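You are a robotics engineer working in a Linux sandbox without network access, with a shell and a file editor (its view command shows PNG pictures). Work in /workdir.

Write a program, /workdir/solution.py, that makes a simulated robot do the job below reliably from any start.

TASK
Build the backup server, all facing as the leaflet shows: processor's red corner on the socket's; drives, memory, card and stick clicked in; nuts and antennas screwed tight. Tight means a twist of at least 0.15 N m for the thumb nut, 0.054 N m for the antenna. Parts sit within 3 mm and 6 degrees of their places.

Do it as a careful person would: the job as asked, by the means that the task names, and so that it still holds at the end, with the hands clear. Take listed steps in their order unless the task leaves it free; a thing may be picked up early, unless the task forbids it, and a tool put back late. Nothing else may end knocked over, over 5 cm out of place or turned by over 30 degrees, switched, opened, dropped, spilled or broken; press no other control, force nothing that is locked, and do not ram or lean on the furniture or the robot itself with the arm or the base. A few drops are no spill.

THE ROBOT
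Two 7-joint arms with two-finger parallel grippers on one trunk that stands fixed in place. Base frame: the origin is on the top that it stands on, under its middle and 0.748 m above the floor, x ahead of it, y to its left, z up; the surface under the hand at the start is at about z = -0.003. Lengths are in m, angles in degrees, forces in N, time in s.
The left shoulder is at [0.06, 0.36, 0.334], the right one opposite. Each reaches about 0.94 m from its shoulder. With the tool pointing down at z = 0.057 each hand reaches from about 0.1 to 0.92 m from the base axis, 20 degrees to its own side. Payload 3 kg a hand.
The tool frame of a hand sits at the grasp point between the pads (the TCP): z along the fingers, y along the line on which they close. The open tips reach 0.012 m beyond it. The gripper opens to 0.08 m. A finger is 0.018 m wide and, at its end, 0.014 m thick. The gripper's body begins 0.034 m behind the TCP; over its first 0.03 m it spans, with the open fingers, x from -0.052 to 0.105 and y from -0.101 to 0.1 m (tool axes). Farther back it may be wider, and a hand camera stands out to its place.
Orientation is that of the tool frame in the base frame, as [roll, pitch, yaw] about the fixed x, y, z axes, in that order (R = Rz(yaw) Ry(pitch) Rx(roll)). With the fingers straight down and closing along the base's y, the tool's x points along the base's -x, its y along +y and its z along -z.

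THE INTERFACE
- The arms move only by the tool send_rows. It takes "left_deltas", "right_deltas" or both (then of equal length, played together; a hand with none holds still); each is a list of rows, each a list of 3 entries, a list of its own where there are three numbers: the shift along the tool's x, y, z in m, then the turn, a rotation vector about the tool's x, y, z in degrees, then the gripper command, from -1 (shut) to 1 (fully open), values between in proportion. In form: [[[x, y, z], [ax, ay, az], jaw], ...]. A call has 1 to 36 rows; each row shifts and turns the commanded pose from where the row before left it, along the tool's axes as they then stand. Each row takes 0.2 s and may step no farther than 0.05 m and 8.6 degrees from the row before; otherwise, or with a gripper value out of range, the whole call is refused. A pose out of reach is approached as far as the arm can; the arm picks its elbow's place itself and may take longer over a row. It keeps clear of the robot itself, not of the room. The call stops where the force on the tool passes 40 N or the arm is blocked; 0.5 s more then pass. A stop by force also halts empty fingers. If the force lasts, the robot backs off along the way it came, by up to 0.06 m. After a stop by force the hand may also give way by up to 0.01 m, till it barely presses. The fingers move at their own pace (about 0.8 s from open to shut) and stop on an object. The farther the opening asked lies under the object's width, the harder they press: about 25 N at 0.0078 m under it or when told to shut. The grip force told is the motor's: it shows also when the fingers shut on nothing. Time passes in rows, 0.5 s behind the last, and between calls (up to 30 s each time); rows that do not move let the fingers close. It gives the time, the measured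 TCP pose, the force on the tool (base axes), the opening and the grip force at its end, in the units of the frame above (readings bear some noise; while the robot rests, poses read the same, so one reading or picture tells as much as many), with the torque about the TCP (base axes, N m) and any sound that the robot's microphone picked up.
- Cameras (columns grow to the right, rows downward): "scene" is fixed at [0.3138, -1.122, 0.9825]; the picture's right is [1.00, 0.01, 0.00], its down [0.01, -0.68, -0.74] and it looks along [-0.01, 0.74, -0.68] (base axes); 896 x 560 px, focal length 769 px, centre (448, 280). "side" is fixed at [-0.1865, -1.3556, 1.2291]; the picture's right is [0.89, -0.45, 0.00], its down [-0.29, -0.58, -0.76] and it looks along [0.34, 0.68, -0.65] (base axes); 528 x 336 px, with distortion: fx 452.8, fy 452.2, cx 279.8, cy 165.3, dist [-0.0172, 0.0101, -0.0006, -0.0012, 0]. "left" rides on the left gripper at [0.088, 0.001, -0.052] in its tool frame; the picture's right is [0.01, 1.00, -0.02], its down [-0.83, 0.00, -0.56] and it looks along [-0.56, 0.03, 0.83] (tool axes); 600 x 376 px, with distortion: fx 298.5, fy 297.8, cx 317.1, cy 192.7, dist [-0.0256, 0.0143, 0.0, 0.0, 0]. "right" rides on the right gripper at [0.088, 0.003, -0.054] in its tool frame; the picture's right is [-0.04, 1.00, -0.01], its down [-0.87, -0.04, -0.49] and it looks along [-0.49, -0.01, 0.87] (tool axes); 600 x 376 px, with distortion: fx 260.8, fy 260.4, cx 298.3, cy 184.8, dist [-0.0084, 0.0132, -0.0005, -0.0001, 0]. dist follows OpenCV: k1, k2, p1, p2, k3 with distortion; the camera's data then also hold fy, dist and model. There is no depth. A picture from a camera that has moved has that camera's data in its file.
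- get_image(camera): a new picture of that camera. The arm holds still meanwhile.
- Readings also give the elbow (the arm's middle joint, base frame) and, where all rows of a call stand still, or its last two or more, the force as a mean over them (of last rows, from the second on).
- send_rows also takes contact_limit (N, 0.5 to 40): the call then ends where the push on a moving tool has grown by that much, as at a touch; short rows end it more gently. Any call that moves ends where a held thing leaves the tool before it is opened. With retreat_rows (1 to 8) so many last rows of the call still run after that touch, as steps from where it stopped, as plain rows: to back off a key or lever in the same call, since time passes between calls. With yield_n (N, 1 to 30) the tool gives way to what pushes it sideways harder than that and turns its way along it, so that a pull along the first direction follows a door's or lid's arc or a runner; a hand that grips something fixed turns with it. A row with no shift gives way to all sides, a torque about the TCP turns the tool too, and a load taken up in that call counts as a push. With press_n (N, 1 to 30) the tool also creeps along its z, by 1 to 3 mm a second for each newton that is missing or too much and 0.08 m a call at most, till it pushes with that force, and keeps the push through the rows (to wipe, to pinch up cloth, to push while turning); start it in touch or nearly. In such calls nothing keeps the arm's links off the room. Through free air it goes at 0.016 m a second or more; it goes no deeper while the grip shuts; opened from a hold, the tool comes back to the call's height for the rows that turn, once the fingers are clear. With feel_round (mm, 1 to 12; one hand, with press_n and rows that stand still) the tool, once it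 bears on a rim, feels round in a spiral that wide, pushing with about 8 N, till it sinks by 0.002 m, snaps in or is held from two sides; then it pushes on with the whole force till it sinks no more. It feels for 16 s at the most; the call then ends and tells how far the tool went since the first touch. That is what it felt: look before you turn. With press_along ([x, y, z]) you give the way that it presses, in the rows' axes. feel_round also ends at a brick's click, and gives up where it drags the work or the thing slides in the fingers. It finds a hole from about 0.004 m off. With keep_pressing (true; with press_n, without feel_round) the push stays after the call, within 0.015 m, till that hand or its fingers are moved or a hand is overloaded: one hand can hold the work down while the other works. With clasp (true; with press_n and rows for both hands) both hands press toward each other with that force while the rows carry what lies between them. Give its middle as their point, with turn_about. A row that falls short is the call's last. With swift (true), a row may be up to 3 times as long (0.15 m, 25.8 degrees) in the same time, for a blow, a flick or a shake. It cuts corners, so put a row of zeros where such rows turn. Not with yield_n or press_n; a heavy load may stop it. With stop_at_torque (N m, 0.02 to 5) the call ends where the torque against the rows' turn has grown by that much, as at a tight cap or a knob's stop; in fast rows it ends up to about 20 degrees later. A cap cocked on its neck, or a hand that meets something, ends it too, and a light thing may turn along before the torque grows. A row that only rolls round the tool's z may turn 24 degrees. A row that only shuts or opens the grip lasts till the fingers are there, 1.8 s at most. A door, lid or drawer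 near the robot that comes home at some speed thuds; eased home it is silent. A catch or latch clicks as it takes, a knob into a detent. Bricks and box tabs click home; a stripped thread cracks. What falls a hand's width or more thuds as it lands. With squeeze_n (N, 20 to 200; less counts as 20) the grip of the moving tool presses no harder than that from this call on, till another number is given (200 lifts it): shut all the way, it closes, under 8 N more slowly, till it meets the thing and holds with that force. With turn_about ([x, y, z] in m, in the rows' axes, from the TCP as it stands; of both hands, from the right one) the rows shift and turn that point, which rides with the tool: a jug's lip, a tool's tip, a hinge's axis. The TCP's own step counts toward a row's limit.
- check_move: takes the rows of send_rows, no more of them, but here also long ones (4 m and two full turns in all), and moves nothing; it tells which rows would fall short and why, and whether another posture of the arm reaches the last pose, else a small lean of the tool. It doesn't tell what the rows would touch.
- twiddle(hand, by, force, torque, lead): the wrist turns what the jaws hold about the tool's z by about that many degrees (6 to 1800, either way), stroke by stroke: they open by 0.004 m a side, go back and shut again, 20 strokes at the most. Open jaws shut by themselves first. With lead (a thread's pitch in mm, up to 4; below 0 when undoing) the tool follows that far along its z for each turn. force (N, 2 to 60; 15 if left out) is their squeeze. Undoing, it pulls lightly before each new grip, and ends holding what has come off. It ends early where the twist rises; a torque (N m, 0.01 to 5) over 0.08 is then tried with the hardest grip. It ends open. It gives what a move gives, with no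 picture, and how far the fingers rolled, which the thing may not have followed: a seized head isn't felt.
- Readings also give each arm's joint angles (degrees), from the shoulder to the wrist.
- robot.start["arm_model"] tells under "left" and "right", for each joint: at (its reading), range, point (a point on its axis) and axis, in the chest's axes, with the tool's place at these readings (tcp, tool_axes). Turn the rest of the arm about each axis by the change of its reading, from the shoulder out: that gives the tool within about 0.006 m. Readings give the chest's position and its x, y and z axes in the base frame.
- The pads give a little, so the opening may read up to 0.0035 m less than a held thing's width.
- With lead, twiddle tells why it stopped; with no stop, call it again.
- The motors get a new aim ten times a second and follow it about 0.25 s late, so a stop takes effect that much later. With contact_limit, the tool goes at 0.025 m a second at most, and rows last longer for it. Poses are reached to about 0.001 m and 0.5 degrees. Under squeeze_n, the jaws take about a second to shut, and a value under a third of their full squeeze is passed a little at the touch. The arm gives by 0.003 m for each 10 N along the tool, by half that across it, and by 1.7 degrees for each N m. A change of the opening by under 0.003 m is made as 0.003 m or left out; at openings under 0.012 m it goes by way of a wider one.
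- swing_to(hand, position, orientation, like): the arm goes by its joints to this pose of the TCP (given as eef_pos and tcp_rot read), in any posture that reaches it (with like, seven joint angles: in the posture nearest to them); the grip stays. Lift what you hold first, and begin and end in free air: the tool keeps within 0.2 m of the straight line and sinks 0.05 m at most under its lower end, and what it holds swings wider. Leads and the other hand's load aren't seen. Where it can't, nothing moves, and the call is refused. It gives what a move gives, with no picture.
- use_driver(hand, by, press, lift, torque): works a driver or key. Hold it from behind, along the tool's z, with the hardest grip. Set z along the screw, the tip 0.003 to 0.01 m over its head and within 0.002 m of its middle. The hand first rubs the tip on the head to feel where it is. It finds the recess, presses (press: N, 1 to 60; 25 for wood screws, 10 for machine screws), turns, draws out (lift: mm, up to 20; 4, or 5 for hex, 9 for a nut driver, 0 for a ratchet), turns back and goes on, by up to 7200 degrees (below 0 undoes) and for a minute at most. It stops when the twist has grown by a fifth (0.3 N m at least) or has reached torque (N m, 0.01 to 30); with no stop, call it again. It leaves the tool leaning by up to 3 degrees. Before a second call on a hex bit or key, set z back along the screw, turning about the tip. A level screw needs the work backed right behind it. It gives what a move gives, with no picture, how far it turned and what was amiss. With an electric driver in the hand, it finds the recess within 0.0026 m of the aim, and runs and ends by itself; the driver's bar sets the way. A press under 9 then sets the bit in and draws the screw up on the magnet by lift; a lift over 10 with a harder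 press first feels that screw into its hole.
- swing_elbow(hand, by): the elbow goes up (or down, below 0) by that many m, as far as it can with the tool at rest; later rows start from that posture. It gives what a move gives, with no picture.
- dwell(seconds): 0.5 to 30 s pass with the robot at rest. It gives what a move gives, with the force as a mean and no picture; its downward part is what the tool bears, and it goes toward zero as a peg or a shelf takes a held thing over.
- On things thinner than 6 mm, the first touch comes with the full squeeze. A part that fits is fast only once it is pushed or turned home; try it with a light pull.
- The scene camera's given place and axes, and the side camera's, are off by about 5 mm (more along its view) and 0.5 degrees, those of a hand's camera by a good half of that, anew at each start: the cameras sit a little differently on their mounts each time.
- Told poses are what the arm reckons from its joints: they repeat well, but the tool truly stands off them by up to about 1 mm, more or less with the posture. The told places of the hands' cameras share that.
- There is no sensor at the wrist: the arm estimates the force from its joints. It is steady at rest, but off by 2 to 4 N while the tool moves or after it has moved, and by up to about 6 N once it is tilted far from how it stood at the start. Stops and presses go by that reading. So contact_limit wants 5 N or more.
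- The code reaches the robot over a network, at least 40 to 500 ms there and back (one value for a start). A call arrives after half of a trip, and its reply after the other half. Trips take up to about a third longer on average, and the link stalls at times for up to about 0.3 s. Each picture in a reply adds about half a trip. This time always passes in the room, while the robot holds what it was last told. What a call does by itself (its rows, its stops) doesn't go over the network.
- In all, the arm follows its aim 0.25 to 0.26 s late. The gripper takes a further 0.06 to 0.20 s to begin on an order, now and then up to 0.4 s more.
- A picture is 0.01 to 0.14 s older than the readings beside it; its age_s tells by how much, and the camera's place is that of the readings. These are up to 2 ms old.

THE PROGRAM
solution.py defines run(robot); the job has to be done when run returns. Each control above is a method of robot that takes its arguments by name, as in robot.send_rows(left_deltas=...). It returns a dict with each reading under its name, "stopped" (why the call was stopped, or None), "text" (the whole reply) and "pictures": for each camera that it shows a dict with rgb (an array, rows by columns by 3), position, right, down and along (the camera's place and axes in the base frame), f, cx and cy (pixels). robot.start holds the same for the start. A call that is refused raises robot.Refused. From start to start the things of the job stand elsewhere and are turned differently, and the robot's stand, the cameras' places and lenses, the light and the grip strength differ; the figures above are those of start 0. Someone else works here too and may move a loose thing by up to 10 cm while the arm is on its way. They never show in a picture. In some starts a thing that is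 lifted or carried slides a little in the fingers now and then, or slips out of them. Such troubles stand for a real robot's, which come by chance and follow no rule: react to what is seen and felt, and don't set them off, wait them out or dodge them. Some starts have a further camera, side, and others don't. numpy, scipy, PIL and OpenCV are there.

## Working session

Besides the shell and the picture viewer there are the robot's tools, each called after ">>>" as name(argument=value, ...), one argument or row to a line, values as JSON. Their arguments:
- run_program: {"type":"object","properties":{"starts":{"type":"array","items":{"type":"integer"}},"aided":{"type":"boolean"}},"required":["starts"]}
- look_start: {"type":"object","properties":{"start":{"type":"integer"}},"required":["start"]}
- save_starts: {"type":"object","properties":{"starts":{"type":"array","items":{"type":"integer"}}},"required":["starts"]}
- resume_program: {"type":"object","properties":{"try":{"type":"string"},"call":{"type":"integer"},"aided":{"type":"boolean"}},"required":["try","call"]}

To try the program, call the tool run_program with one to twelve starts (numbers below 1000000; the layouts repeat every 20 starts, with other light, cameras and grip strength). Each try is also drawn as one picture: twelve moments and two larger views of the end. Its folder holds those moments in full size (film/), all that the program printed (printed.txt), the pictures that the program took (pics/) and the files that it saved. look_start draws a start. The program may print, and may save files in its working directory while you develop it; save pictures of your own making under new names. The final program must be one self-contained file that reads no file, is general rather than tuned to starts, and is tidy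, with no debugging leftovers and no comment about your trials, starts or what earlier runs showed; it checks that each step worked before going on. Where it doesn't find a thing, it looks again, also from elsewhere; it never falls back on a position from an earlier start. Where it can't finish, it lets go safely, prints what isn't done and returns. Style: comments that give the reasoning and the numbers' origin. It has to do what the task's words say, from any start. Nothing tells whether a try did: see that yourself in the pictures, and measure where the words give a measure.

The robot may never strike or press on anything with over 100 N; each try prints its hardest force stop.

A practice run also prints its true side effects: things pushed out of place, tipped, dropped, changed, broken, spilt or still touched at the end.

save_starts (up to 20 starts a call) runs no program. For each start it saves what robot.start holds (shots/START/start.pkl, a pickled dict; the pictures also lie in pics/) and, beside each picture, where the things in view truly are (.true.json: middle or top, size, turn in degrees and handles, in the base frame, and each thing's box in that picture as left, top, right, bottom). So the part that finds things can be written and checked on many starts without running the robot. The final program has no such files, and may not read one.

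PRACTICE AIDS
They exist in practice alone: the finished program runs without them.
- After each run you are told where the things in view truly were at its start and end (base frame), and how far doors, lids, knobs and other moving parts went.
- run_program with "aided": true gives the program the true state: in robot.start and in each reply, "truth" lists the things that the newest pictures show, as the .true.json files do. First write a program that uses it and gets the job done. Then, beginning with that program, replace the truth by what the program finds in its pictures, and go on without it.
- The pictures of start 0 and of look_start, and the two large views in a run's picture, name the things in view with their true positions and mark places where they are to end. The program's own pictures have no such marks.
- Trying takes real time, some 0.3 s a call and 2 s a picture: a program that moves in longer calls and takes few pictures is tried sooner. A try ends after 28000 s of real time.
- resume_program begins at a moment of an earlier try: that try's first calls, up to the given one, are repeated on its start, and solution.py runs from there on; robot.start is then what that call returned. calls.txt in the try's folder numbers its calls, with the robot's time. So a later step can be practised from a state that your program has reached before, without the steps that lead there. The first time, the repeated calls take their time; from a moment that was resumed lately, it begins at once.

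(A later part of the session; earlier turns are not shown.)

```bash
cd /workdir && cat src/30_models.py; cat src/45_find.py
```

```text
# ---------------------------------------------------------------------------------------------
# The kit. Sizes are those of the parts at a tray length of 280 mm; the common scale is measured.
# A part stands on its origin, is thinnest along its y, and shows its label or chip towards -y.
# ---------------------------------------------------------------------------------------------

FRONT = turn(x=90)                  # lays a drawing in (x, height) on a part's front
BACK = turn(z=180) @ FRONT
UPRIGHT, FLAT, ON_EDGE, UPSIDE_DOWN = (turn(),), (FRONT, BACK), (turn(y=90), turn(y=-90)), (turn(x=180),)
SOCKET = (-83, -36)
STUDS = [(-119, -36), (-47, -36)]
POSTS = [(36, 68), (116, 68)]
MEMORY_SLOTS = [(-83, 54), (-83, 24)]
BAYS = [(34, -4), (62, -4), (90, -4), (118, -4)]
CARD_SLOT, CELL_SLOT, STICK_SLOT = (-12, 40), (-12, -50), (76, -66)
PRINT_TOP = 19
PITCH = 0.8                         # of an M5 thread


def slot(place, outer, mouth, top, edges):
    return [block(*place, *outer, PRINT_TOP, top, edges=edges), mark(oblong(*place, *mouth, top))]


def server_pieces():
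    pieces = [block(0, 0, 280, 174, 0, 16, edges=''), block(0, 0, 270, 164, 16, PRINT_TOP, edges='t'),
              block(76, -4, 107.6, 81.7, PRINT_TOP, 56, edges='ts'),
              block(*SOCKET, 47.4, 47.4, PRINT_TOP, 23, edges='b')]
    pieces += [mark(oblong(*bay, 10.5, 71, 56)) for bay in BAYS]
    for place in MEMORY_SLOTS:
        pieces += slot(place, (77, 12), (68.6, 3.6), 29, 'tsb')
    pieces += slot(CARD_SLOT, (12, 63), (3.7, 54.7), 29, 'ts')
    pieces += slot(CELL_SLOT, (11.8, 29), (4.2, 21.2), 28, 'ts')
    pieces += slot(STICK_SLOT, (19, 11.4), (12.6, 5), 32, 'ts')
    for angle in (0, 90, 180, 270):
        corner = shift(*SOCKET) @ turn(z=angle)
        pieces += [block(side * 18, 21.5, 11.5, 4.4, 23, 26.5, edges='', at=corner) for side in (-1, 1)]
        wall = [(23.7, 23.7), (12.2, 23.7), (12.2, 19.3), (19.3, 19.3), (19.3, 12.2), (23.7, 12.2)]
        pieces.append(mark([(x, y, 26.5) for x, y in wall], at=corner))
    for stud, post in zip(STUDS, POSTS):
        pieces += [rod(*stud, 5, 5, PRINT_TOP, 80, edges=''), rod(*post, 10, 5, PRINT_TOP, 39, edges='')]
    return pieces


SERVER = Shape(server_pieces(), 3.0)
TRAY = Shape(SERVER.pieces[:2])

# An A3 sheet that leans back by 30 degrees, with the dark view from above in its lowest row.
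LEAN_BACK = turn(z=-90) @ turn(x=60)
LEAFLET = Shape([block(0, 148.5, 420, 297, -4, 0, 't', LEAN_BACK), mark(oblong(119, 46, 112, 70, 0), at=LEAN_BACK)], 6)
MAT, PEDESTAL = 8.4, 17.6           # what the parts stand on, over the table
HOLDER_TOP = 30                     # of the tallest holder on a mat


@dataclass(eq=False)
class Kind:
    """A sort of part."""

    name: str
    shape: Shape
    colour: str             # by which it stands out ...
    depths: tuple           # ... this far under its top
    places: list            # of its seats on the server
    yaw: float              # on the server, as the leaflet shows it
    period: int             # the turn after which it looks the same
    rim: float              # the height of its bottom where it first meets its seat,
    floor: float            # and where it is home
    tips: float             # how far over its bottom the fingertips stay, clear of holder and seat
    headings: int           # the hand can take it at each multiple of this turn
    fallen: tuple = FLAT    # how else it may lie
    mouth: float = 4.5      # how far under the rim it sinks without force, at least
    clicks: bool = False
    thread: float = 0.0     # the degrees by which a screwed part runs down freely, at least
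    tight: float = 0.0      # the twist in N m that the task asks of a screwed part
    front: tuple = ()       # two points that tell how it faces: the first is the redder one


PROCESSOR = Kind(
    'processor', Shape([block(0, 0, 37.5, 37.5, 0, 2, 'b'), block(0, 0, 34.8, 34.8, 2, 5.2, 'tb'),
                        mark([(-17, -17, 5.2), (-5, -17, 5.2), (-17, -5, 5.2)])]),
    'steel', (0.5,), [SOCKET], yaw=0, period=360, rim=26.5, floor=23, tips=0.4,
    headings=90, fallen=(), mouth=3.2, front=((-13.5, -13.5, 5.8), (-4, -4, 5.8)))
MEMORY = Kind(
    'memory module', Shape([block(0, 0, 68, 3, 0, 32), *(mark(oblong(x, 19.8, 12.2, 14.5, 1.6), at=face)
                                                         for x in (-24, -8, 8, 24) for face in (FRONT, BACK))], 3),
    'teal', (1.5,), MEMORY_SLOTS, yaw=0, period=180, rim=29, floor=21, tips=13,
    headings=90, mouth=2.3, clicks=True)
CARD = Kind(
    'network card', Shape([block(0, 0, 54, 3, 0, 48), block(0, 27, 25.5, 23, 1.5, 4, 't', FRONT)]),
    'red', (3,), [CARD_SLOT], yaw=90, period=360, rim=29, floor=21, tips=27,
    headings=90, mouth=2.3, clicks=True, front=((20, -1.8, 30), (0, -4.3, 30)))
CELL = Kind(
    'coin cell', Shape([rod(0, 10, 20, 20, -1.6, 1.6, at=FRONT)]),
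    'steel', (1.5,), [CELL_SLOT], yaw=90, period=180, rim=28, floor=20.5, tips=10.5, headings=90)
HEAT_SINK = Kind(
    'heat sink', Shape([block(0, 0, 88, 48, 0, 4), *(mark(ring(x, 0, 6.8, 4, 12)) for x in (-36, 36)),
                        *(block(4.8 * k, 0, 2, 48, 4, 28, 'ts' if abs(k) == 5 else 't') for k in range(-5, 6))], 4),
    'steel', (24.5,), [SOCKET], yaw=0, period=180, rim=80, floor=28.5, tips=8,
    headings=180, fallen=FLAT + UPSIDE_DOWN)
FAN = Kind(
    'cooling fan', Shape([block(0, 0, 88, 50, 0, 12), mark(ring(0, 0, 44.4, 12)), mark(ring(0, 0, 18, 11.6)),
                          *(mark(ring(x, 0, 7, 12, 12)) for x in (-36, 36))], 3),
    'black', (1,), [SOCKET], yaw=0, period=180, rim=80, floor=56.5, tips=2, headings=180)
NUT = Kind(
    'thumb nut', Shape([rod(0, 0, 22, 22, 4, 16), rod(0, 0, 12, 12, 0, 4, 'sb'), mark(ring(0, 0, 5.5, 16, 12))]),
    'yellow', (2,), STUDS, yaw=0, period=30, rim=80, floor=68.5, tips=5,
    headings=30, fallen=FLAT + UPSIDE_DOWN, thread=2100, tight=0.15)
ANTENNA = Kind(
    'antenna', Shape([rod(0, 0, 12, 8, 14, 100, 'ts'), rod(0, 0, 12, 12, 0, 14, 'sb')], 4),
    'black', (8, 60), POSTS, yaw=0, period=30, rim=39, floor=30.3, tips=78,
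    headings=30, thread=760, tight=0.054)
STICK = Kind(
    'boot stick', Shape([block(0, 0, 17.2, 7.4, 13, 51.5), block(0, 0, 12, 4.5, 0, 13, 'sb')]),
    'yellow', (4,), [STICK_SLOT], yaw=0, period=180, rim=32, floor=21, tips=38,
    headings=90, fallen=FLAT + ON_EDGE, mouth=3.8, clicks=True)
DRIVE = Kind(
    'hard drive', Shape([block(0, 0, 70, 9.5, 0, 100), mark(oblong(0, 68, 58, 48, 4.8), at=FRONT)], 3),
    'steel', (1,), BAYS, yaw=90, period=360, rim=56, floor=20.5, tips=80,
    headings=90, fallen=FLAT + ON_EDGE, clicks=True, front=((0, -5.1, 87), (0, -5.1, 96)))
LEAFLET_ORDER = [PROCESSOR, MEMORY, CARD, CELL, HEAT_SINK, FAN, NUT, ANTENNA, STICK, DRIVE]
PLAINEST_FIRST = [FAN, HEAT_SINK, MEMORY, DRIVE, CARD, STICK, ANTENNA, PROCESSOR, NUT, CELL]

# The hand in the tool's frame (a finger from its pad outwards), and its camera in its own.
TIP = 12
FINGER = Shape([block(0, 7, 18, 14, -6, TIP), Piece(oblong(0, 20, 21, 12, -22), oblong(0, 10, 18, 8, -6)),
                block(0, 20, 27, 28, -36, -24)])
PALM = Shape([Piece(oblong(0, 0, 62, 206, -105), oblong(0, 0, 38, 200, -34)), block(-36, 0, 34, 44, -82, -43.5),
              rod(0, 0, 96, 96, -270, -105), block(0, 0, 40, 190, -150, -105)])
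CAMERA = Shape([block(0, 0, 28, 28, -26, 2), block(0, 45, 10, 62, -20, -8)])
COLUMN = Shape([rod(0, 0, 160, 160, -340, 60)])         # under a shoulder; the robot keeps the hands off it

# ---------------------------------------------------------------------------------------------
# Finding things
# ---------------------------------------------------------------------------------------------

WORK_AREA = (40, 680, -640, 640)        # x and y of the table in front of the robot
LIKELY, SURE = 0.32, 0.55               # shares of an outline: clutter bears out a quarter of any
MAP_STEP = 2                            # about a pixel and a half in the survey


def level(area, z, step=MAP_STEP):
    x, y = np.meshgrid(np.arange(area[0], area[1] + 1, step), np.arange(area[2], area[3] + 1, step))
    return np.dstack([x, y, np.full(x.shape, float(z))])


def area_round(point, reach):
    return point[0] - reach, point[0] + reach, point[1] - reach, point[1] + reach


def read_map(values, area, points):
    return sample(values, (points[..., :2] - area[::2]) / MAP_STEP, cv2.INTER_LINEAR)


def turned_pattern(pattern, yaw):
    middle = (len(pattern) - 1) / 2
    return cv2.warpAffine(np.float32(pattern), cv2.getRotationMatrix2D((middle, middle), -yaw, 1), pattern.shape)


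def overlay(views, grid, colour):
    """How much of the colour the pictures agree on at the grid's points, and where two or more see."""
    pixels = [view.pixels(grid) for view in views]
    valid = np.array([view.valid[view.index(at)] for view, at in zip(views, pixels)])
    tints = np.array([view.tint(at, colour) for view, at in zip(views, pixels)])
    count = np.float32(np.maximum(valid.sum(0), 1))
    mean = (valid * tints).sum(0) / count
    return mean - 0.7 * np.sqrt((valid * (tints - mean) ** 2).sum(0) / count), count > 1


def find_server(views):
    """The server, to some 4 mm: the bare green of its board is looked for in a map from above."""
    grid = level((0, 640, -440, 440), PRINT_TOP - 4, 4)
    green = np.float32(ramp(overlay(views, grid, 'green')[0], -0.1, 0.4))
    points, sky, tried = level((-180, 180) * 2, 0, 4).reshape(-1, 3), 1e4 * UP, []
    for scale in (0.93, 0.97, 1.01, 1.05):
        under, over = (SERVER.hides(points / scale + (PRINT_TOP + up) * UP, sky).reshape(91, 91) for up in (-1, 1))
        for yaw in range(0, 360, 2):
            match = cv2.matchTemplate(green, turned_pattern(under & ~over, yaw), cv2.TM_CCOEFF_NORMED)
            _, score, _, (column, row) = cv2.minMaxLoc(match)
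            tried.append((score, *grid[row + 45, column + 45, :2], yaw, scale))
    _, x, y, yaw, scale = max(tried)
    return Body(SERVER, shift(x, y, -4) @ turn(z=yaw), scale)


def find_leaflet(views, table):
    """The leaflet, which the hands must keep clear of, by the two dark pictures in its lowest row."""
    strip = level((-400, 400, 4, 96), 0, 4)
    x, y, _ = np.moveaxis(level((-200, 200, 4, 96), 0, 4), 2, 0)
    dark = np.float32((abs(x - 119) < 56) & (abs(y - 46) < 35) | (abs(x + 42) / 60 + abs(y - 50) / 36 < 1))
    tried = []
    for ahead, yaw in itertools.product(range(400, 680, 10), range(-20, 21, 5)):
        pose = shift(ahead, 0, table) @ turn(z=yaw)
        match = cv2.matchTemplate(overlay(views, apply(pose @ LEAN_BACK, strip), 'black')[0], dark, cv2.TM_CCOEFF_NORMED)
        tried.append((match.max(), pose @ shift(y=200 - 4 * match.argmax())))
    return fit(Body(LEAFLET, max(tried, key=lambda pair: pair[0])[1]), views, leeway(6, 2, 0, 3))[0]


def balance(server, views):
    """Take the tops of the memory slots as each camera's white."""
    spots = server.world([(x + dx, y + dy, MEMORY.rim + 0.2)
                          for x, y in MEMORY_SLOTS for dx in range(-30, 31, 10) for dy in (-4, 4)])
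    for mount in {view.mount for view in views}:
        colours = [view.rgb[view.index(view.pixels(spots[view.sees(spots, [server])]))]
                   for view in views if view.mount is mount]
        mount.white = np.median(np.vstack(colours + [mount.white]), axis=0)


def find_ground(views, server):
    """A map of the work area: 1 on table and mats, 0 on the trays, the leaflet and the robot.

    Table and mats are pale and warm. Patches of that under 20 mm do not count, and holes in it under
    140 mm are what stands there. It fades out at its border, where a tray's rim could pass for a part.
    """
    grid = level(WORK_AREA, server.pose[2, 3] + MAT / 2)
    warm, seen = overlay(views, grid, 'warm')
    usual = np.median(warm[seen])
    bare = seen & (warm > min(0.35 * usual, 0.25)) & (warm < usual + 1.3) | (Body(TRAY, server.pose, 1.1).distance(grid) < 10)
    small, large = (cv2.getStructuringElement(cv2.MORPH_ELLIPSE, (size // MAP_STEP + 1,) * 2) for size in (20, 140))
    _, patches = cv2.connectedComponents(cv2.morphologyEx(np.uint8(bare), cv2.MORPH_OPEN, small))
    wide = (patches > 0) & (np.bincount(patches.flat)[patches] * MAP_STEP ** 2 > 120 ** 2)
    ground = cv2.morphologyEx(np.pad(np.uint8(wide), 40), cv2.MORPH_CLOSE, large)
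    return ramp(cv2.distanceTransform(ground, cv2.DIST_L2, 3)[40:-40, 40:-40] * MAP_STEP, 5, 30)


def guesses(body, colour, depths, views, area, weight):
    """Likely places of the body (shifted level and turned about the vertical), with their contrast.

    A point on the body has its colour from all sides; a point in the air beside it only from some.
    So the pictures are laid over each other in planes some `depths` under its top, and these maps
    are searched for its cross-sections. They have to stand out to both sides, as no mere edge does.
    """
    top, reach = body.corners[:, 2].max(), length(body.corners[:, :2]).max()
    places, half = level(area, 0), MAP_STEP * int(reach / MAP_STEP + 6)
    yaws = np.arange(0, 180, np.degrees(1.5 * MAP_STEP / reach))
    match = np.zeros((len(yaws), 2, *places.shape[:2]), np.float32)
    for depth in depths:
        agreed, seen = overlay(views, level(area, top - depth), colour)
        weight = weight * cv2.erode(np.uint8(seen), np.ones((7, 7)))
        around = level((-half, half) * 2, top - depth)
        outside = body.distance(around) / MAP_STEP
        inner, rim = ramp(outside, 0.5, -0.5), (outside > 1) & (outside < 4)
        for j, side in enumerate((rim & (around[..., 1] >= 0), rim & (around[..., 1] <= 0))):
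            for i, yaw in enumerate(yaws):
                match[i, j] += cv2.filter2D(agreed, -1, turned_pattern(inner / inner.sum() - side / side.sum(), yaw))
    match = match.min(1) * np.float32(weight / len(depths))
    peaks, found = match.max(0), []
    for i, j in np.argwhere((peaks == cv2.dilate(peaks, np.ones((9, 9)))) & (peaks > 0.15)):
        pose = shift(*places[i, j]) @ turn(z=yaws[match[:, i, j].argmax()])
        on, off = (read_map(agreed, area, apply(pose, around[None, zone]))
                   for zone in (inner > 0.9 * inner.max(), (outside > 2.5) & (outside < 5.5)))
        contrast = min(peaks[i, j], on.mean() - np.percentile(off, 88))
        if contrast > 0.08:
            found.append((body.at(pose @ body.pose), contrast))
    return found


def resting(kind, scale, attitude, z):
    """A part in that attitude, lengthwise along x, with its middle over the origin and its lowest point at z."""
    long, wide, _ = np.ptp(apply(attitude, kind.shape.corners), axis=0)
    body = Body(kind.shape, turn(z=90 * (wide > long + 1)) @ attitude, scale)
    return body.at(shift(*-body.middle[:2], z - body.bottom) @ body.pose)


def stands_free(body, others, margin=-1):
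    """Whether the body is neither in nor under another."""
    return not any(body.gap(other) < margin or other.hides(body.middle[None], 1e4 * UP)[0] for other in others)


def front_shown(kind, body, views, others):
    """How plainly the red corner, chip or label is where the body has it: 0.5 or more if so, else about 0."""
    points = body.world(kind.front)
    seen = [view.tint(view.pixels(points[None]), 'red')[0] @ [1, -1]
            for view in views if view.sees(points, [body, *others]).all()
            and (kind is PROCESSOR or unit(view.eye - points[0]) @ body.pose[:3, 1] < -0.2)]
    return np.median(seen) if seen else 0.22


def faced(kind, body, views, others):
    """The body turned so that it faces as the pictures show it."""
    if not kind.front:
        return body
    turned = [body.at(body.pose @ turn(z=angle)) for angle in range(0, 360, 90 if kind is PROCESSOR else 180)]
    faced.note = [round(float(front_shown(kind, one, views, others)), 2) for one in turned] #dev
    return max(turned, key=lambda one: front_shown(kind, one, views, others))


class Part:
    def __init__(self, kind):
        self.kind = kind
        self.body = None            # None while it is not found
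        self.last_seen = None       # its place when it was lost
        self.seat = None            # its pose on the server, once it has entered its seat
        self.home = False
        self.turned = 0             # how far it has been screwed on
        self.passed_over = 0        # how often no hand got at it
        self.missed = []            # the tool's poses at which a grasp has failed

    def sits_at(self, place):
        return self.seat is not None and length(self.seat[:2, 3] / self.body.scale - place) < 8

    def lose(self):
        self.last_seen, self.body, self.seat = self.body.middle, None, None


class Scene:
    """What is known of the things on the table."""

    def __init__(self, shoulders):
        self.server = self.ground = None
        self.table = -np.inf        # its height
        self.fixed = [Body(COLUMN, shift(*shoulder)) for shoulder in shoulders]
        self.other_hand = []        # while it holds out a part
        self.parts = [Part(kind) for kind in PLAINEST_FIRST for _ in kind.places]
        self.first_views = []
        self.refuted = []           # (kind, place) where a closer look or a grasp found none

    def bodies(self, *but):
        found = [part.body for part in self.parts if part not in but] + [self.server] + self.fixed + self.other_hand
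        return [body for body in found if body is not None and body not in but]

    def room(self, bodies, but=None):
        """The least gap to anything. Fingers and parts may go down to the table, the rest stays over the holders."""
        heights = [one.bottom - self.table - (HOLDER_TOP if one.shape in (PALM, CAMERA) else -4) for one in bodies]
        return min(heights + [one.gap(other) for one in bodies for other in self.bodies(but)])

    def seat(self, kind, place, angle):
        return shift(*np.r_[place, kind.floor] * self.server.scale) @ turn(z=kind.yaw + angle)

    def put_server(self, server):
        self.server = server
        for part in self.parts:
            if part.seat is not None:
                part.body = part.body.at(server.pose @ part.seat)

    def settled(self, body):
        """The body laid level, and on the table, a mat or the pedestal if it is near one of these."""
        axes = body.pose[:3, :3].T
        upmost = max([*axes, *-axes], key=lambda axis: axis[2])
        body = body.spun(np.degrees(np.arccos(min(upmost[2], 1))), unit(np.cross(upmost, UP)))
        over = min(body.bottom - self.table - np.array([0, MAT, PEDESTAL]) * body.scale, key=abs)
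        return body.at(shift(z=-over * (abs(over) < 5)) @ body.pose)

    def measure(self, body, views, others, doubt, aslant):
        """The fit of a part that is some `doubt` mm off. Even if it may lie aslant, level is likelier."""
        yaw = 75 * doubt / body.shape.radius
        starts, fits = [body], []
        if aslant:
            for lean in (7, 3):     # its top is what showed its colour, so that stays in place
                top = shift(*body.middle[:2], body.corners[:, 2].max())
                body, score = fit(body, views, leeway_about(top, body, (doubt, doubt, 3, lean, lean, yaw)), others, 100)
            starts, fits = starts + [body], [(body, score - 0.08)]
        return best(fits + [fit(self.settled(start), views, leeway(doubt, 0.4, 0, yaw), others) for start in starts])

    def credit(self, kind, body, views, known):
        """0 to 1: what else speaks for a find, beside its outline and its colour."""
        credit = 0.6 ** sum(other is kind and length(place - body.middle) < 10 for other, place in self.refuted)
        if kind is PROCESSOR:
            credit *= 0.6 + 0.4 * ramp(front_shown(kind, body, views, known), 0.1, 0.3)
        return credit

    def novelty(self, kind, body, views):
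        """0 to 1: whether its colour has come there since the first survey."""
        spots = (body.middle + 0.6 * (body.world(body.shape.frame) - body.middle))[None]
        now, before = (overlay(some, spots, kind.colour)[0].mean() for some in (views, self.first_views))
        return ramp(now - before, 0.03, 0.2)

    def search(self, kind, views, area, known, attitudes, anywhere=False):
        """Parts of that kind in the area, apart from the known bodies, as (body, merit).

        Colour proposes them, and their edges have to bear them out. What has fallen may be
        `anywhere`: aslant, and on top of other things.
        """
        scale, ground = self.server.scale, np.maximum(self.ground, 0.9 * anywhere)
        floors = [0, MAT] + [PEDESTAL] * (kind is PROCESSOR or anywhere) + [28, 40, 54] * anywhere
        margin = -6 if anywhere else 6 if kind is CELL else -1      # any bluish edge could pass for the cell
        weight, proposed, found = read_map(ground, WORK_AREA, level(area, 0)), [], []
        for floor, attitude in itertools.product(floors, attitudes):
            depths = kind.depths if lean_of(attitude) < 45 else (3 if kind.tight else 1,)
            body = resting(kind, scale, attitude, self.table + floor * scale)
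            proposed += guesses(body, kind.colour, depths, views, area, weight)
        if anywhere:
            proposed = [(body, min(contrast, 0.1 + self.novelty(kind, body, views))) for body, contrast in proposed]
        free = (guess for guess in sorted(proposed, key=lambda guess: -guess[1]) if stands_free(guess[0], known, margin))
        for body, contrast in itertools.islice(free, (4 + 2 * len(kind.places)) * min(len(floors), 3)):
            yaws = (0, 45, 90, 135) if kind is CELL else (0,)       # a mere glint may be all of its colour
            body, score = best(self.measure(faced(kind, body.spun(yaw), views, known), views, known, 2.0, anywhere)
                               for yaw in yaws)
            inside = read_map(ground, WORK_AREA, body.middle[None, None]).item()
            found.append((body, score * np.sqrt(min(contrast / 0.3, 1)) * inside * self.credit(kind, body, views, known)))
            body.note = contrast, score #dev
        return found

    def find_missing(self, views, area, anywhere=False):
        """Look for each part that is not found: standing, then lying, and at last anywhere."""
        for kind in PLAINEST_FIRST:
            stages = [(UPRIGHT, False), (kind.fallen, False)] + [(UPRIGHT + kind.fallen, True)] * anywhere
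            found, prior = [], 1.0
            for part in [part for part in self.parts if part.kind is kind and part.body is None]:
                known = self.bodies()
                while stages and best(found)[1] < SURE:
                    more = self.search(kind, views, area, known, *stages.pop(0))
                    found, prior = found + [(body, prior * merit) for body, merit in more], 0.9
                body, merit = best(found)
                if merit > LIKELY:
                    part.body = faced(kind, body, views, known)
                    found = [pair for pair in found if stands_free(pair[0], [body])]
                log('  found', kind.name, round(merit, 2), len(stages), part.body and (np.array(body.note), six(body.pose), true_error(part)), quiet=merit > .45 and not anywhere) #dev
```

```bash
cd /workdir && cat dev/l.sh; cat dev/log.py; ls runs | tail -12; bash dev/l.sh runs/027_start72 1 70 | cut -c1-190
```

```text
#!/bin/bash
# RUN a b [width]
sed 's/np.float64//g;s/array//g;s/  */ /g;s/\[ /[/g;s/ \]/]/g' /workdir/runs/$1/log.txt | awk -v a=$2 -v b=$3 '{n=$1; sub("~","",n)} n+0>=a && n+0<=b' | grep -v "^~.* \(server\|option\|twiddle\)" | cut -c1-${4:-150}

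np.set_printoptions(precision=2, suppress=True, linewidth=200)
def start_log(robot):
    global REC, LOG
    REC = Recorder(robot); LOG = open('log.txt', 'w'); return REC
def log(*a, quiet=False):
    print('%s%d' % ('~' * bool(quiet), REC.n), *a, file=LOG, flush=True)
def six(T): return np.r_[T[:3, 3], rotvec(T)].round(1)
def dump_cal(job): _pk.dump((job.scene.server.pose, job.scene.server.scale, {a.name: a.mount.error for a in job.arms}, {a.name: a.mount.white for a in job.arms}), open('cal.pk', 'wb'))
def true_error(part, body=None):
    body = body or part.body
    t = min([t for t in REC.truth or [] if t['name'] == part.kind.name], key=lambda t: length(np.array(t['centre']) * 1e3 - body.middle), default=None)
    true_error.size = length(np.array(t['centre']) * 1e3 - body.middle) if t else 0
    if t: return '%s y%d t%d' % (((np.array(t['centre']) * 1e3 - body.middle) @ body.pose[:3, :3]).round(1), 0 if part.kind.tight else round(wrap(t['yaw'] + part.kind.yaw - yaw_of(body.pose), part.kind.period)), t['tilt'])
def show(job, name):
    a = job.grip.arm; r = a.reply
    log("  " + name, six(job.off_seat())[:3], (r['stopped'] or '').split('): ')[-1][:40], r.get('heard') or '', r.get('fingers rolled') or '', quiet=name == "twiddle" and not r["stopped"])
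class TimeUp(BaseException): pass
CAP = 2400
_log = log
def log(*a, quiet=False):
    _log(*a, quiet=quiet)
    if REC.t > CAP: raise TimeUp()
_run = run
def run(robot):
    try: _run(robot)
    except TimeUp: print('TIME UP'); _log('TIME UP')
    _log('END %ds' % REC.t)
023_start56
024_start56
025_start56
026_start51
027_start60
027_start65
027_start66
027_start68
027_start71
027_start72
027_start76
027_start79sed: can't read /workdir/runs/runs/027_start72/log.txt: No such file or directory
```

```bash
cd /workdir && bash dev/l.sh 027_start72 1 2000 130 | grep -v "^~" | head -120
```

```text
100 server [325.4 98.8 -0.9 -0. 0. 18.3] 1.034564013573171 21 leaflet [535.8 79.9 3.2 0. 0. -8.8]
100 found network card 0.42 0 (([0.53, 0.42]), ([204.6, -256.5, 7.8, -0. , -0. , -96.5]), '[-1.3 -0.5 0.4] y0 t1')
100 == processor [313. 350. 20.] 160s
120 STOP stopped in row 26 (right hand): the held thing left the tool; the commanded pose is now the measured one thud [264. 63. 1
120 TROUBLE stopped in row 26 (right hand): the held thing left the tool; the commanded pose
121 == processor None 248s
142 found processor 0.55 0 (([0.3 , 0.61]), ([272. , 80.1, 29.4, 0. , 0. , 44.6]), '[-0.8 0.6 -1.1] y-1 t3')
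142 TROUBLE no hand gets at it
143 == processor [272. 80. 32.] 295s
143 TROUBLE no hand gets at it
144 == processor [272. 80. 32.] 302s
144 TROUBLE no hand gets at it
145 == processor [272. 80. 32.] 308s
145 TROUBLE no hand gets at it
146 == processor [272. 80. 32.] 315s
146 TROUBLE no hand gets at it
147 == processor [272. 80. 32.] 321s
147 TROUBLE no hand gets at it
147 GIVEN UP processor: no hand gets at it
150 == memory module [252. 504. 26.] 335s
183 == memory module [310. 500. 25.] 401s
217 == network card [203. -256. 33.] 466s
217 option (120, (11.2)) left w 6 lean 15 along 0
249 == coin cell [247. 420. 19.] 531s
249 option (162, (4.3)) left w 4 lean 40 along 0
278 == heat sink [404. 478. 23.] 589s
295 STOP stopped in row 4 (left hand): the held thing left the tool; the commanded pose is now the measured one None [404. 477. 13
295 TROUBLE stopped in row 4 (left hand): the held thing left the tool; the commanded pose i
298 == heat sink None 629s
316 found heat sink 0.82 2 (([0.34, 0.82]), ([405.4, 477.7, 7.9, 0. , 0. , 83.]), '[-0.7 0.3 -0.4] y0 t0')
331 STOP stopped in row 5 (left hand): the held thing left the tool; the commanded pose is now the measured one None [404. 478. 13
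331 TROUBLE stopped in row 5 (left hand): the held thing left the tool; the commanded pose i
334 == heat sink None 683s
352 found heat sink 0.8 2 (([0.33, 0.8]), ([405.8, 477. , 7.8, 0. , 0. , 81.5]), '[-0.2 0.8 -0.3] y-1 t0')
378 pushed 5 ((4.3), 4) ((4.3), 4) ((4.2), 7) [-1. 0.3] [0.4 0. 4.2 0.5 -0.4 0.2] 
387 seated [-1.4 -1.4 0.9] 5.5 0.77 true [-2. 0. 1.9] y0 t6
387 TROUBLE it is not home
390 == heat sink [255. 35. 44.] 779s
398 located 2 [-1.1 -0.4 0.6 -2.5 4.9 -0.2] 0.74 0.4 6 [-0.3 0.7 0.5] y0 t6 
415 pushed 4 ((4.3), -3) ((4.2), 0) ((4.0), 4) [-2.3 0.3] [1.1 -0.3 4. 0.2 -0.5 -0.] 
424 seated [-1.3 -1. 1.2] 5.7 0.8 true [-2. 0.1 1.9] y0 t6
424 TROUBLE it is not home
427 == heat sink [255. 36. 44.] 844s
435 located 2 [-1.3 -0.6 -0. -2.4 5.1 -0.1] 0.72 0.4 6 [-0.5 0.7 0.8] y0 t6 
452 pushed 4 ((2.6), -2) ((2.5), 1) ((2.4), 5) [-0.4 0.5] [0.5 0.1 2.4 0.3 -0.4 -0.2] 
461 seated [-1.2 -0.5 1.1] 5.6 0.8 true [-1.1 -0.1 1.6] y0 t6
461 TROUBLE it is not home
464 == heat sink [255. 36. 44.] 907s
472 located 2 [-1.4 -0.6 -0. -2.3 5.1 -0.] 0.68 0.4 6 [0.3 0. 0.6] y0 t6 
489 pushed 4 ((3.5), -3) ((3.4), 0) ((3.3), 4) [0.6 0.4] [0.3 -0. 3.3 0.3 -0.2 0.2] 
498 seated [-1.4 -0.6 1.1] 5.7 0.8 true [-2.2 0.1 1.6] y0 t6
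498 TROUBLE it is not home
501 == heat sink [255. 36. 44.] 969s
509 located 2 [-1.4 -0.6 -0.1 -2.5 5.1 -0.] 0.69 0.4 6 [-0.6 0.2 0.7] y-1 t6 
526 pushed 4 ((4.8), -3) ((4.6), 0) ((4.5), 4) [1.7 2.5] [1. -0.8 4.5 0.3 -0.4 0.2] 
535 seated [-1.7 -1.1 1.2] 5.7 0.83 true [-2.1 0.2 1.9] y0 t6
535 TROUBLE it is not home
535 GIVEN UP heat sink: it is not home
540 == cooling fan [496. 465. 14.] 1043s
566 pushed 3 ((9.3), 0) ((9.1), 2) ((8.9), 4) [-0.6 1.1] [0.1 -0.3 8.9 0.5 -0.3 -0.1] 
575 seated [0.3 -0. 1.8] 3.0 0.68 true [0.1 0.7 2.1] y0 t3
575 == thumb nut [379. 304. 16.] 1110s
588 width 20.3 24.5 42.6 [-0.5 0. -2.7]
598 pushed 3 ((3.9), -1) ((3.9), 3) ((3.8), 7) [-0.1 3.9] [-0.4 0.1 3.8 -0.1 -0.1 0.1] 
660 run down [0.4 -0.2 -1.4] 
662 == thumb nut [485. 300. 16.] 1278s
675 width 21.3 24.5 42.7 [0.7 1.1 -1.8]
688 pushed 4 ((8.0), 0) ((7.9), 3) ((7.9), 5) [1.2 2.1] [0.2 -0.5 7.9 -0.3 -0.3 -0.] 
750 run down [-0.6 -1.4 4.9] 
814 STOP the jaws are shut, and hold nothing None [220. 26. 110.]
814 twiddle [-0.3 0.5 22.2] the jaws are shut, and hold nothing 
814 TROUBLE the jaws are shut, and hold nothing
823 seated [0.8 -0.4 8.5] 5.0 0.61 true [0.1 0.1 8.9] y0 t6
823 == thumb nut [220. 26. 87.] 1670s
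832 width 20.5 24.5 42.7 [0.9 0.9 -0.1]
835 pushed 3 ((8.2), 0) ((8.4), 2) ((8.2), 5) [-0.2 2.6] [0.1 -0.2 8.2 -0. -0.1 0.4] 
837 run down [0.2 -0.2 8.3] 
893 STOP the jaws are shut, and hold nothing None [220. 26. 110.]
893 twiddle [-0.5 0. 22.5] the jaws are shut, and hold nothing 
893 TROUBLE the jaws are shut, and hold nothing
902 seated [0.1 -0.5 8.] 5.3 0.49 true [0.1 0.1 8.1] y0 t6
902 == thumb nut [220. 26. 86.] 1879s
911 width 20.5 24.5 42.9 [2. 1.5 -1.5]
914 pushed 3 ((7.9), 0) ((8.1), 2) ((7.9), 4) [0.3 2.6] [0.1 0.3 7.9 -0. 0.2 0.1] 
916 run down [0.2 0.2 8.] 
968 STOP the grip shut on nothing None [216. 27. 109.]
968 twiddle [-1.5 3.7 22.1] the grip shut on nothing 82.0
968 TROUBLE the grip shut on nothing
977 seated [0.5 -0.3 7.4] 4.8 0.6 true [-0.1 0.4 7.8] y0 t6
977 == thumb nut [220. 26. 86.] 2091s
986 width 20.5 24.5 43.3 [1. 1.3 -1.2]
989 pushed 3 ((7.2), -1) ((7.3), 2) ((7.2), 5) [0.9 2.8] [-0. -0.3 7.2 -0. -0. -0.1] 
991 run down [0.1 0.7 7.4] 
1043 STOP the jaws are shut, and hold nothing None [219. 26. 108.]
1043 twiddle [-1. 0.9 20.9] the jaws are shut, and hold nothing 
1043 TROUBLE the jaws are shut, and hold nothing
1052 seated [0.3 -0.7 6.8] 4.1 0.54 true [-0.7 -0.5 6.8] y0 t5
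1052 == thumb nut [220. 26. 85.] 2291s
1061 width 20.3 24.5 43.5 [1.6 2.4 -0.5]
1064 pushed 3 ((6.8), -1) ((7.0), 2) ((6.8), 4) [0.7 3.5] [0.2 -0.4 6.8 0.3 0.2 0.3] 
1066 run down [0.2 -0.3 6.9] 
1094 TIME UP
1094 END 2401s
```

```bash
cd /workdir && bash dev/l.sh 027_start79 1 2000 200 | grep -v "^~" | sed 's/; the commanded pose is now the measured one//;s/stopped in //' | awk 'NR>6' | head -64 | cut -c1-140
```

```text
212 option (84, (23.1)) right w 6 lean 30 along 0
227 TROUBLE it found no way there; nothing moved
228 == network card [292. -472. 27.] 344s
229 TROUBLE it found no way there; nothing moved
234 == network card [292. -472. 27.] 356s
236 option (83, (22.7)) right w 6 lean 30 along 0
244 located 2 [0.2 -0.5 -0.1 0.1 0.2 -0.2] 0.54 0.27 2 [-0. -0.1 0.2] y0 t3 [1.26, 0.22]
265 pushed 9 ((3.8), 15) ((3.8), 18) ((1.9), 15) [-2.1 -4.5] [0.2 -0.1 1.9 -0.1 -0.1 -0.2] snap
274 seated [0.2 -0.4 1.] 3.2 0.65 true [0.1 -0.6 1.4] y-1 t3
274 == coin cell [243. 174. 13.] 413s
285 located 2 [-0.4 0.1 -0. 0. 0. -3.9] 0.39 0.27 0 [0.3 0.4 -0.1] y2 t0 
291 STOP row 21 (left hand): the held thing left the tool None [243. 173. 41.]
291 TROUBLE row 21 (left hand): the held thing left the tool; the commanded pose 
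294 == coin cell None 450s
312 found coin cell 0.57 2 (([0.32, 0.57]), ([240. , 160.8, 3.3, 0. , 0. , 78.4]), '[0.2 0. -0.1] y-1 t81')
329 STOP row 9 (left hand): the held thing left the tool None [263. -120. 93.]
329 TROUBLE row 9 (left hand): the held thing left the tool; the commanded pose i
332 == coin cell None 490s
353 found coin cell 0.47 0 (([0.41, 0.53]), ([335. , -13.7, 28.7, -6.2, -15.5, 112.2]), '[-69.7 103.8 16.6] y88 t73')
366 located 2 [1.9 5.1 0.3 13.7 3.7 -6.4] 0.51 0.4 0 [-83.1 93. -11.7] y-85 t73 
369 pre 0.34 [-83.1 93. -11.7] y-85 t73
374 STOP None pop, thud [260. -118. 177.]
376 server 1 [1. 1.1 0.2 0. 0. -3.] 0.32
394 SERVER AGAIN [300.1 -71.1 -4.2 0. 0. -71.2] [(0.28), (0.67)]
394 TROUBLE the server is not where it was
395 == coin cell [424. -118. 276.] 580s
399 TROUBLE the hand fell short
406 == coin cell [327. -14. 53.] 599s
416 located 2 [0.1 -0.5 -11.1 -0.7 -0.2 -0.8] 0.45 0.4 0 [-83. 89.3 -7.2] y-85 t76 
419 pre 0.59 [-83. 89.3 -7.2] y-85 t76
422 STOP row 24 (left hand): the held thing left the tool None [327. -14. 71.]
422 TROUBLE row 24 (left hand): the held thing left the tool; the commanded pose 
425 == coin cell None 626s
446 found coin cell 0.49 0 (([0.6 , 0.54]), ([326.5, 3.7, 37.2, -0. , 0. , 99.5]), '[-109.6 82.7 -12.] y-79 t76')
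446 option (87, (3.1)) left w 3 lean 15 along 0
457 located 2 [-0.4 -2.3 -3.5 -0. -0. 2.8] 0.54 0.4 0 [-105. 90.3 -8.5] y-81 t76 
460 pre 0.59 [-105. 90.3 -8.5] y-81 t76
462 width 0.0 3.0 23.5 [0.9 1.3 2.4]
462 TROUBLE the fingers did not close on it
465 == coin cell [329. 4. 44.] 691s
476 located 2 [0. 0. 0. 0. 0. 0.] 0.35 0.4 0 [-105. 90.3 -8.5] y-81 t76 
476 MOVED coin cell [-105. 90.3 -8.5] y-81 t76
497 found coin cell 0.54 0 (([0.55, 0.6]), ([327.3, -34.9, 36.8, 0. , 0. , -82.5]), '[74. -74.5 -11.6] y-76 t76')
497 option (81, (0.3)) left w 3 lean 10 along 0
505 located 2 [-2.8 -0.3 -1.2 -0. -0. -0.3] 0.5 0.4 0 [77.2 -73.8 -10.4] y-76 t76 
508 pre 0.55 [77.2 -73.8 -10.4] y-76 t76
509 TROUBLE the fingers met something
509 GIVEN UP coin cell: the fingers met something
514 == heat sink [386. 275. 18.] 779s
532 server 1 [-0.8 -1.3 -0.4 0. 0. -1.6] 0.15
550 SERVER AGAIN [322.9 -55. -4.4 0. 0. -78.6] [(0.19), (0.66)]
550 TROUBLE the server is not where it was
551 == heat sink [417. -76. 274.] 821s
561 pushed 3 ((-1.6), -1) ((-1.8), 2) ((-1.8), 5) [-0.7 0.6] [-0.7 -0.4 -1.8 0. 0.2 -0.1] 
570 seated [0.2 0. -1.6] 0.1 0.82 true [230.3 -162.5 -20.1] y-9 t0
570 == cooling fan [474. 279. 9.] 846s
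597 pushed 4 ((-2.1), 1) ((-2.1), 3) ((-2.1), 7) [0.4 1.8] [0.1 0.3 -2.1 -0.1 0.1 0.2] 
606 seated [-0.1 0.6 -2.] 1.5 0.62 true [216.9 -249.1 -47.5] y-9 t0
606 == thumb nut [498. 118. 11.] 899s
619 width 19.5 23.0 31.0 [1.5 1.9 -0.9]
629 pushed 3 ((4.4), -1) ((4.4), 2) ((4.4), 6) [-0.5 3.2] [-0.1 0.2 4.4 -0.1 -0.1 0.] 
686 run down [0.3 -0.4 -0.7] 
688 == thumb nut [546. 149. 2.] 1018s
696 located 2 [-9.2 -2.9 11.1 -75.9 57.8 -57.8] 0.46 0.27 90 [-0.1 0.4 4.] y0 t90 
```

```bash
cd /workdir && for f in runs/*/log.txt; do grep -B30 "STOP.*left the tool" $f | grep "==\|STOP.*left the tool" | sed 's/np.float64//g;s/  */ /g;s/; the commanded pose is now the measured one//;s/stopped in //;s/the held thing left the tool//' | awk -v f=$f '/==/{last=$3" "$4} /STOP/{print substr(f,6,11), last, $0}'; done | cut -c1-120; cat src/40_vision.py
```

```text
016_start31 processor [ 247 STOP row 25 (right hand):  None [408. -25. 329.]
016_start33 cooling fan 1026 STOP row 10 (left hand):  thud [433. 208. 169.]
016_start33 antenna [ 1541 STOP row 29 (right hand):  thud [ 323. -214. 245.]
020_start59 heat sink 303 STOP row 4 (left hand):  None [386. 275. 124.]
020_start59 heat sink 339 STOP row 18 (left hand):  thud [356. 87. 175.]
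020_start59 thumb nut 491 STOP row 12 (left hand):  thud [ 285. -177. 230.]
027_start72 processor [313. 120 STOP row 26 (right hand):  thud [264. 63. 169.]
027_start72 heat sink 295 STOP row 4 (left hand):  None [404. 477. 131.]
027_start72 heat sink 331 STOP row 5 (left hand):  None [404. 478. 138.]
027_start76 cooling fan 308 STOP row 18 (left hand):  None [484. 300. 24.]
027_start76 hard drive 1014 STOP row 4 (left hand):  None [ 272. -304. 191.]
027_start79 coin cell 291 STOP row 21 (left hand):  None [243. 173. 41.]
027_start79 coin cell 329 STOP row 9 (left hand):  None [ 263. -120. 93.]
027_start79 coin cell 422 STOP row 24 (left hand):  None [327. -14. 71.]


# ---------------------------------------------------------------------------------------------
# Pictures, and fitting shapes to the edges in them
# ---------------------------------------------------------------------------------------------

# Hues drift by some 20 degrees, so a colour is only a direction among the logarithms of R, G and B.
COLOURS = {'red': (1, -0.8, -0.2), 'teal': (-1, 0.7, 0.3), 'green': (-0.7, 1, -0.3), 'yellow': (0.3, 0.7, -1),
           'steel': (-1.1, -0.7, 2), 'warm': (1.2, 0.8, -2), 'black': (-0.3, -0.3, 0)}


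def ramp(value, zero, one):
    return np.clip((value - zero) / (one - zero), 0, 1)


class Mount:
    """Where a camera sits on its hand: as told, and the error of that once it is measured."""

    def __init__(self):
        self.readings, self.told, self.error = [], np.eye(4), np.eye(4)
        self.white = np.full(3, 130.0)

    def note(self, reading):
        """The tool's angles are told to 0.1 degrees only, so the mean of many readings is kept."""
        if len(self.readings) < 12:
            self.readings.append(reading)
            self.told = shift(*np.median(self.readings, axis=0)[:3, 3])
            self.told[:3, :3] = Rotation.from_matrix(np.array(self.readings)[:, :3, :3]).mean().as_matrix()

    @property
    def pose(self):
        return self.told @ self.error


def fingers(tool, width):
    return [Body(FINGER, tool @ turn(z=angle) @ shift(y=width / 2)) for angle in (0, 180)]


def sample(image, pixels, how=cv2.INTER_CUBIC):
    pixels = np.float32(pixels)
    return cv2.remap(image, pixels[..., 0], pixels[..., 1], how, borderMode=cv2.BORDER_REPLICATE)


class View:
    """A hand camera's picture, freed of distortion; what the fingers cover is not valid."""

    def __init__(self, picture, mount, tool, width):
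        self.mount = mount
        self.focal = np.array([picture['f'], picture.get('fy', picture['f'])])
        self.centre = np.array([picture['cx'], picture['cy']]) - 0.5    # told from the pixel's corner
        lens = np.array([[self.focal[0], 0, self.centre[0]], [0, self.focal[1], self.centre[1]], [0, 0, 1]])
        size = picture['rgb'].shape[1::-1]
        u, v = cv2.initUndistortRectifyMap(lens, np.float64(picture.get('dist', np.zeros(5))), None, lens, size,
                                           cv2.CV_32FC1)
        plain = sample(np.float32(picture['rgb']), np.dstack([u, v]), cv2.INTER_LANCZOS4)
        self.rgb = cv2.GaussianBlur(plain.clip(0, 255), (0, 0), 0.6)
        self.valid = np.pad(((u > 3) & (v > 3) & (u < size[0] - 4) & (v < size[1] - 4))[3:-3, 3:-3], 3)
        self.told = shift(*1000 * np.asarray(picture['position']))
        self.told[:3, :3] = Rotation.from_matrix(np.c_[picture['right'], picture['down'], picture['along']]).as_matrix()
        self.slack = np.eye(4)          # what the arm's reckoning is off by in this one posture
        self.load = []                  # what the hand carries hides a part of the picture, too
        mount.note(inverse(tool) @ self.told)
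        covered = np.zeros(self.valid.shape, np.uint8)
        for finger in fingers(self.tool, width):
            for corners in finger.world(FINGER.corners).reshape(-1, 8, 3):
                cv2.fillConvexPoly(covered, cv2.convexHull(np.int32(self.pixels(corners).clip(-5e3, 5e3))), 1)
        self.valid &= cv2.dilate(covered, np.ones((11, 11), np.uint8)) == 0

    @property
    def camera(self):
        return self.told @ self.mount.error @ self.slack

    @property
    def eye(self):
        return self.camera[:3, 3]

    @property
    def tool(self):
        return self.told @ inverse(self.mount.told)

    def pixels(self, points):
        seen = apply(inverse(self.camera), points)
        return seen[..., :2] / np.maximum(seen[..., 2:], 1e-3) * self.focal + self.centre

    def index(self, pixels):
        whole = np.clip(np.round(pixels), 0, np.array(self.valid.shape[::-1]) - 1).astype(int)
        return whole[..., 1], whole[..., 0]

    def tint(self, pixels, colour):
        """How much of that colour the picture has at the pixels: 0 for white."""
        rgb = sample(self.rgb, pixels, cv2.INTER_LINEAR) + 8        # keeps the grain out of the dark
        return np.maximum(np.log(rgb / np.float32(self.mount.white + 8)) @ np.float32(COLOURS[colour]), -1)

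    def sees(self, points, others=()):
        """Which points lie in the picture and behind none of the others."""
        seen = self.valid[self.index(self.pixels(points))]
        for body in (*self.load, *others):
            if seen.any():
                seen[seen] = ~body.hides(points[seen], self.eye)
        return seen

    def outline(self, body, others=()):
        """The numbers of the body's edge points that show here."""
        shape = body.shape
        towards = unit(body.local(self.eye) - shape.points)
        one, other = (towards * shape.one).sum(1), (towards * shape.other).sum(1)
        shown = np.flatnonzero(np.where(shape.crease, np.maximum(one, other) > 0.1, (one > 0) != (other > 0)))
        lifted = body.world(shape.points[shown] + 0.5 * (shape.one[shown] + shape.other[shown]))
        return shown[self.sees(lifted, [body, *others])]


class Edges:
    """What one picture shows across a body's outline, up to `reach` pixels to either side.

    For each point and each offset, `place` is the offset of the picture's edge next to it and
    `trust` (0 to 1) says how distinct that edge is.
    """

    def __init__(self, view, body, shown, reach):
        shape = body.shape
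        points = body.world(shape.points[shown])
        pixels = view.pixels(points)
        along = view.pixels(body.world(shape.points[shown] + shape.along[shown])) - pixels
        self.share = np.minimum(length(along) * shape.share[shown] / 3, 1)      # 3 pixels make one measure
        along = unit(along)
        across = along[:, ::-1] * [-1, 1]
        offsets = np.arange(-2 * reach - 2, 2 * reach + 3) / 2
        strip = pixels[:, None] + offsets[:, None] * across[:, None]
        colour = sum(sample(view.rgb, strip + step * along[:, None]) for step in (-1.2, 0, 1.2)) / 3
        slope = length(colour[:, 2:] - colour[:, :-2])
        before, here, after = slope[:, :-2], slope[:, 1:-1], slope[:, 2:]
        offsets = offsets[2:-2]
        place = offsets + 0.25 * np.clip((before - after) / (before - 2 * here + after - 1e-6), -1, 1)
        strength = here / (3 + 0.06 * colour[:, 2:-2].mean(2))                  # against grain and shading
        trust = (here >= before) * (here > after) * strength ** 2 / (strength ** 2 + 1)
        trust *= view.valid[view.index(strip[:, 2:-2])]
        nearness = np.float32(1 / (1 + (offsets[:, None] - offsets) ** 2))
        nearest = (trust[:, None, :] * nearness).argmax(2)
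        self.place, self.trust = np.take_along_axis(place, nearest, 1), np.take_along_axis(trust, nearest, 1)
        # Pixels across the edge for each mm, degree or unit of scale of the body or the camera.
        seen = apply(inverse(view.camera), points)
        pull = np.c_[across * view.focal, -(across * view.focal * seen[:, :2]).sum(1) / seen[:, 2]] / seen[:, 2:]
        self.by_camera = -np.c_[pull, np.radians(np.cross(seen, pull))]
        pull, lever = pull @ view.camera[:3, :3].T, points - body.pose[:3, 3]
        self.by_body = np.c_[pull, np.radians(np.cross(lever, pull)), (pull * lever).sum(1)]


def edges_of(body, views, others, reach):
    shown = [view.outline(body, others) for view in views]
    return [Edges(view, body, numbers, reach) for view, numbers in zip(views, shown) if len(numbers)]


def best_step(edges, ways, reach, tries):
    """The sum of the `ways` (rows of 7, one standard deviation each) that lays the outline on edges.

    Like edges lie side by side (fins, slots), so the robust fit starts from many random sums.
    """
    place, trust, share, moves = (np.concatenate([getattr(e, name) for e in edges])
                                  for name in ('place', 'trust', 'share', 'by_body'))
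    moves = moves @ ways.T
    count, free = moves.shape
    squares = (moves[:, :, None] * moves[:, None, :]).reshape(count, -1)
    steps = np.random.default_rng(0).normal(size=(tries, free)) * np.linspace(0, 1.2, tries)[:, None] ** 0.3
    for width in (3, 2, 2, 1.5, 1.5, 1, 1, 1):
        offsets = steps @ moves.T
        at = np.arange(count), np.clip(np.round(2 * (offsets + reach)), 0, 4 * reach).astype(int)
        weight = share * trust[at] / (1 + ((place[at] - offsets) / width) ** 2) ** 2
        stiffness = (weight @ squares).reshape(-1, free, free) + np.eye(free)
        steps = np.linalg.solve(stiffness, ((weight * place[at]) @ moves)[..., None])[..., 0]
    chosen = (weight.sum(1) - 0.5 * (steps ** 2).sum(1)).argmax()
    return steps[chosen] @ ways, weight[chosen].sum() / (share.sum() + 5)      # a few points prove little


def leeway(place=0.0, height=0.0, lean=0.0, yaw=0.0, scale=0.0):
    return np.diag([place, place, height, lean, lean, yaw, scale])


def leeway_about(frame, body, spread):
    """The ways in which a body may be off by so many mm along and degrees about the frame's axes."""
    lever, axes = body.pose[:3, 3] - frame[:3, 3], frame[:3, :3].T
    shifts = [np.r_[axis, 0, 0, 0, 0] for axis in axes]
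    turns = [np.r_[np.cross(np.radians(axis), lever), axis, 0] for axis in axes]
    return np.array(shifts + turns) * np.array(spread)[:, None]


def best(fits):
    return max(fits, key=lambda pair: pair[1], default=(None, 0.0))


def fit(body, views, ways, others=(), tries=60):
    """The body moved onto the pictures' edges, and the share of its outline that they bear out."""
    rough = edges_of(body, views, others, 1)
    if not rough:
        return body, 0.0
    doubt = np.percentile(length(np.vstack([e.by_body for e in rough]) @ ways.T), 90)
    score = 0.0
    for reach, count in ((int(min(3 + 2.5 * doubt, 20)), tries), (3, 1), (3, 1)):
        edges = edges_of(body, views, others, reach)
        if not edges:
            return body, 0.0
        step, score = best_step(edges, ways, reach, count)
        body = Body(body.shape, nudged(body.pose, step, body.pose[:3, 3]), body.scale * (1 + step[6]))
    return body, score


def calibrate(server, views, ways):
    """Fit the server's pose and scale together with the errors of the cameras' mounts.

    The mounts are told some 3 mm and 0.3 degrees off, far more than a slot's play. Each picture is
    first laid on the server by itself; the joint fit then hands that slack over to the mounts.
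    """
    mounts = list(dict.fromkeys(view.mount for view in views))
    scores = []
    for view in views:
        alone, score = fit(server, [view], ways, tries=200)
        view.slack = view.slack @ inverse(view.camera) @ server.pose @ inverse(alone.pose) @ view.camera
        scores.append(score)
    used = [view for view, score in zip(views, scores) if score > 0.65 * np.median(scores)]
    first = 7 + 6 * len(mounts)
    for loose in (8, 4, 2, 1, 1, 1, 1, 1):
        errors = [mount.error for mount in mounts] + [view.slack for view in used]
        state = np.concatenate([np.zeros(7)] + [np.r_[error[:3, 3], rotvec(error)] for error in errors])
        spread = np.r_[10, 10, 10, 1e-3, 1e-3, 5, 0.05, np.tile(np.repeat([3, 0.5], 3), len(mounts)),
                       np.tile(np.repeat([0.25, 0.05], 3), len(used)) * loose]
        stiffness, load = np.diag(spread ** -2), -state / spread ** 2
        for number, view in enumerate(used):
            for edges in edges_of(server, [view], (), 2):
                off = edges.place[:, 4]
                weight = edges.share * edges.trust[:, 4] / (1 + off ** 2) ** 2
                moves = np.c_[edges.by_body, edges.by_camera, edges.by_camera]
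                at = np.r_[:7, 7 + 6 * mounts.index(view.mount) + np.r_[:6], first + 6 * number + np.r_[:6]]
                stiffness[np.ix_(at, at)] += moves.T @ (moves * weight[:, None])
                load[at] += moves.T @ (weight * off)
        step = np.linalg.solve(stiffness, load)
        server = Body(SERVER, nudged(server.pose, step, server.pose[:3, 3]), server.scale * (1 + step[6]))
        changes = [shift(*change[:3]) @ turn(*change[3:]) for change in step[7:].reshape(-1, 6)]
        for mount, change in zip(mounts, changes):
            mount.error = mount.error @ change
        for view, change in zip(used, changes[len(mounts):]):
            view.slack = view.slack @ change
    for view in views:
        view.slack = np.eye(4)
    return server
```

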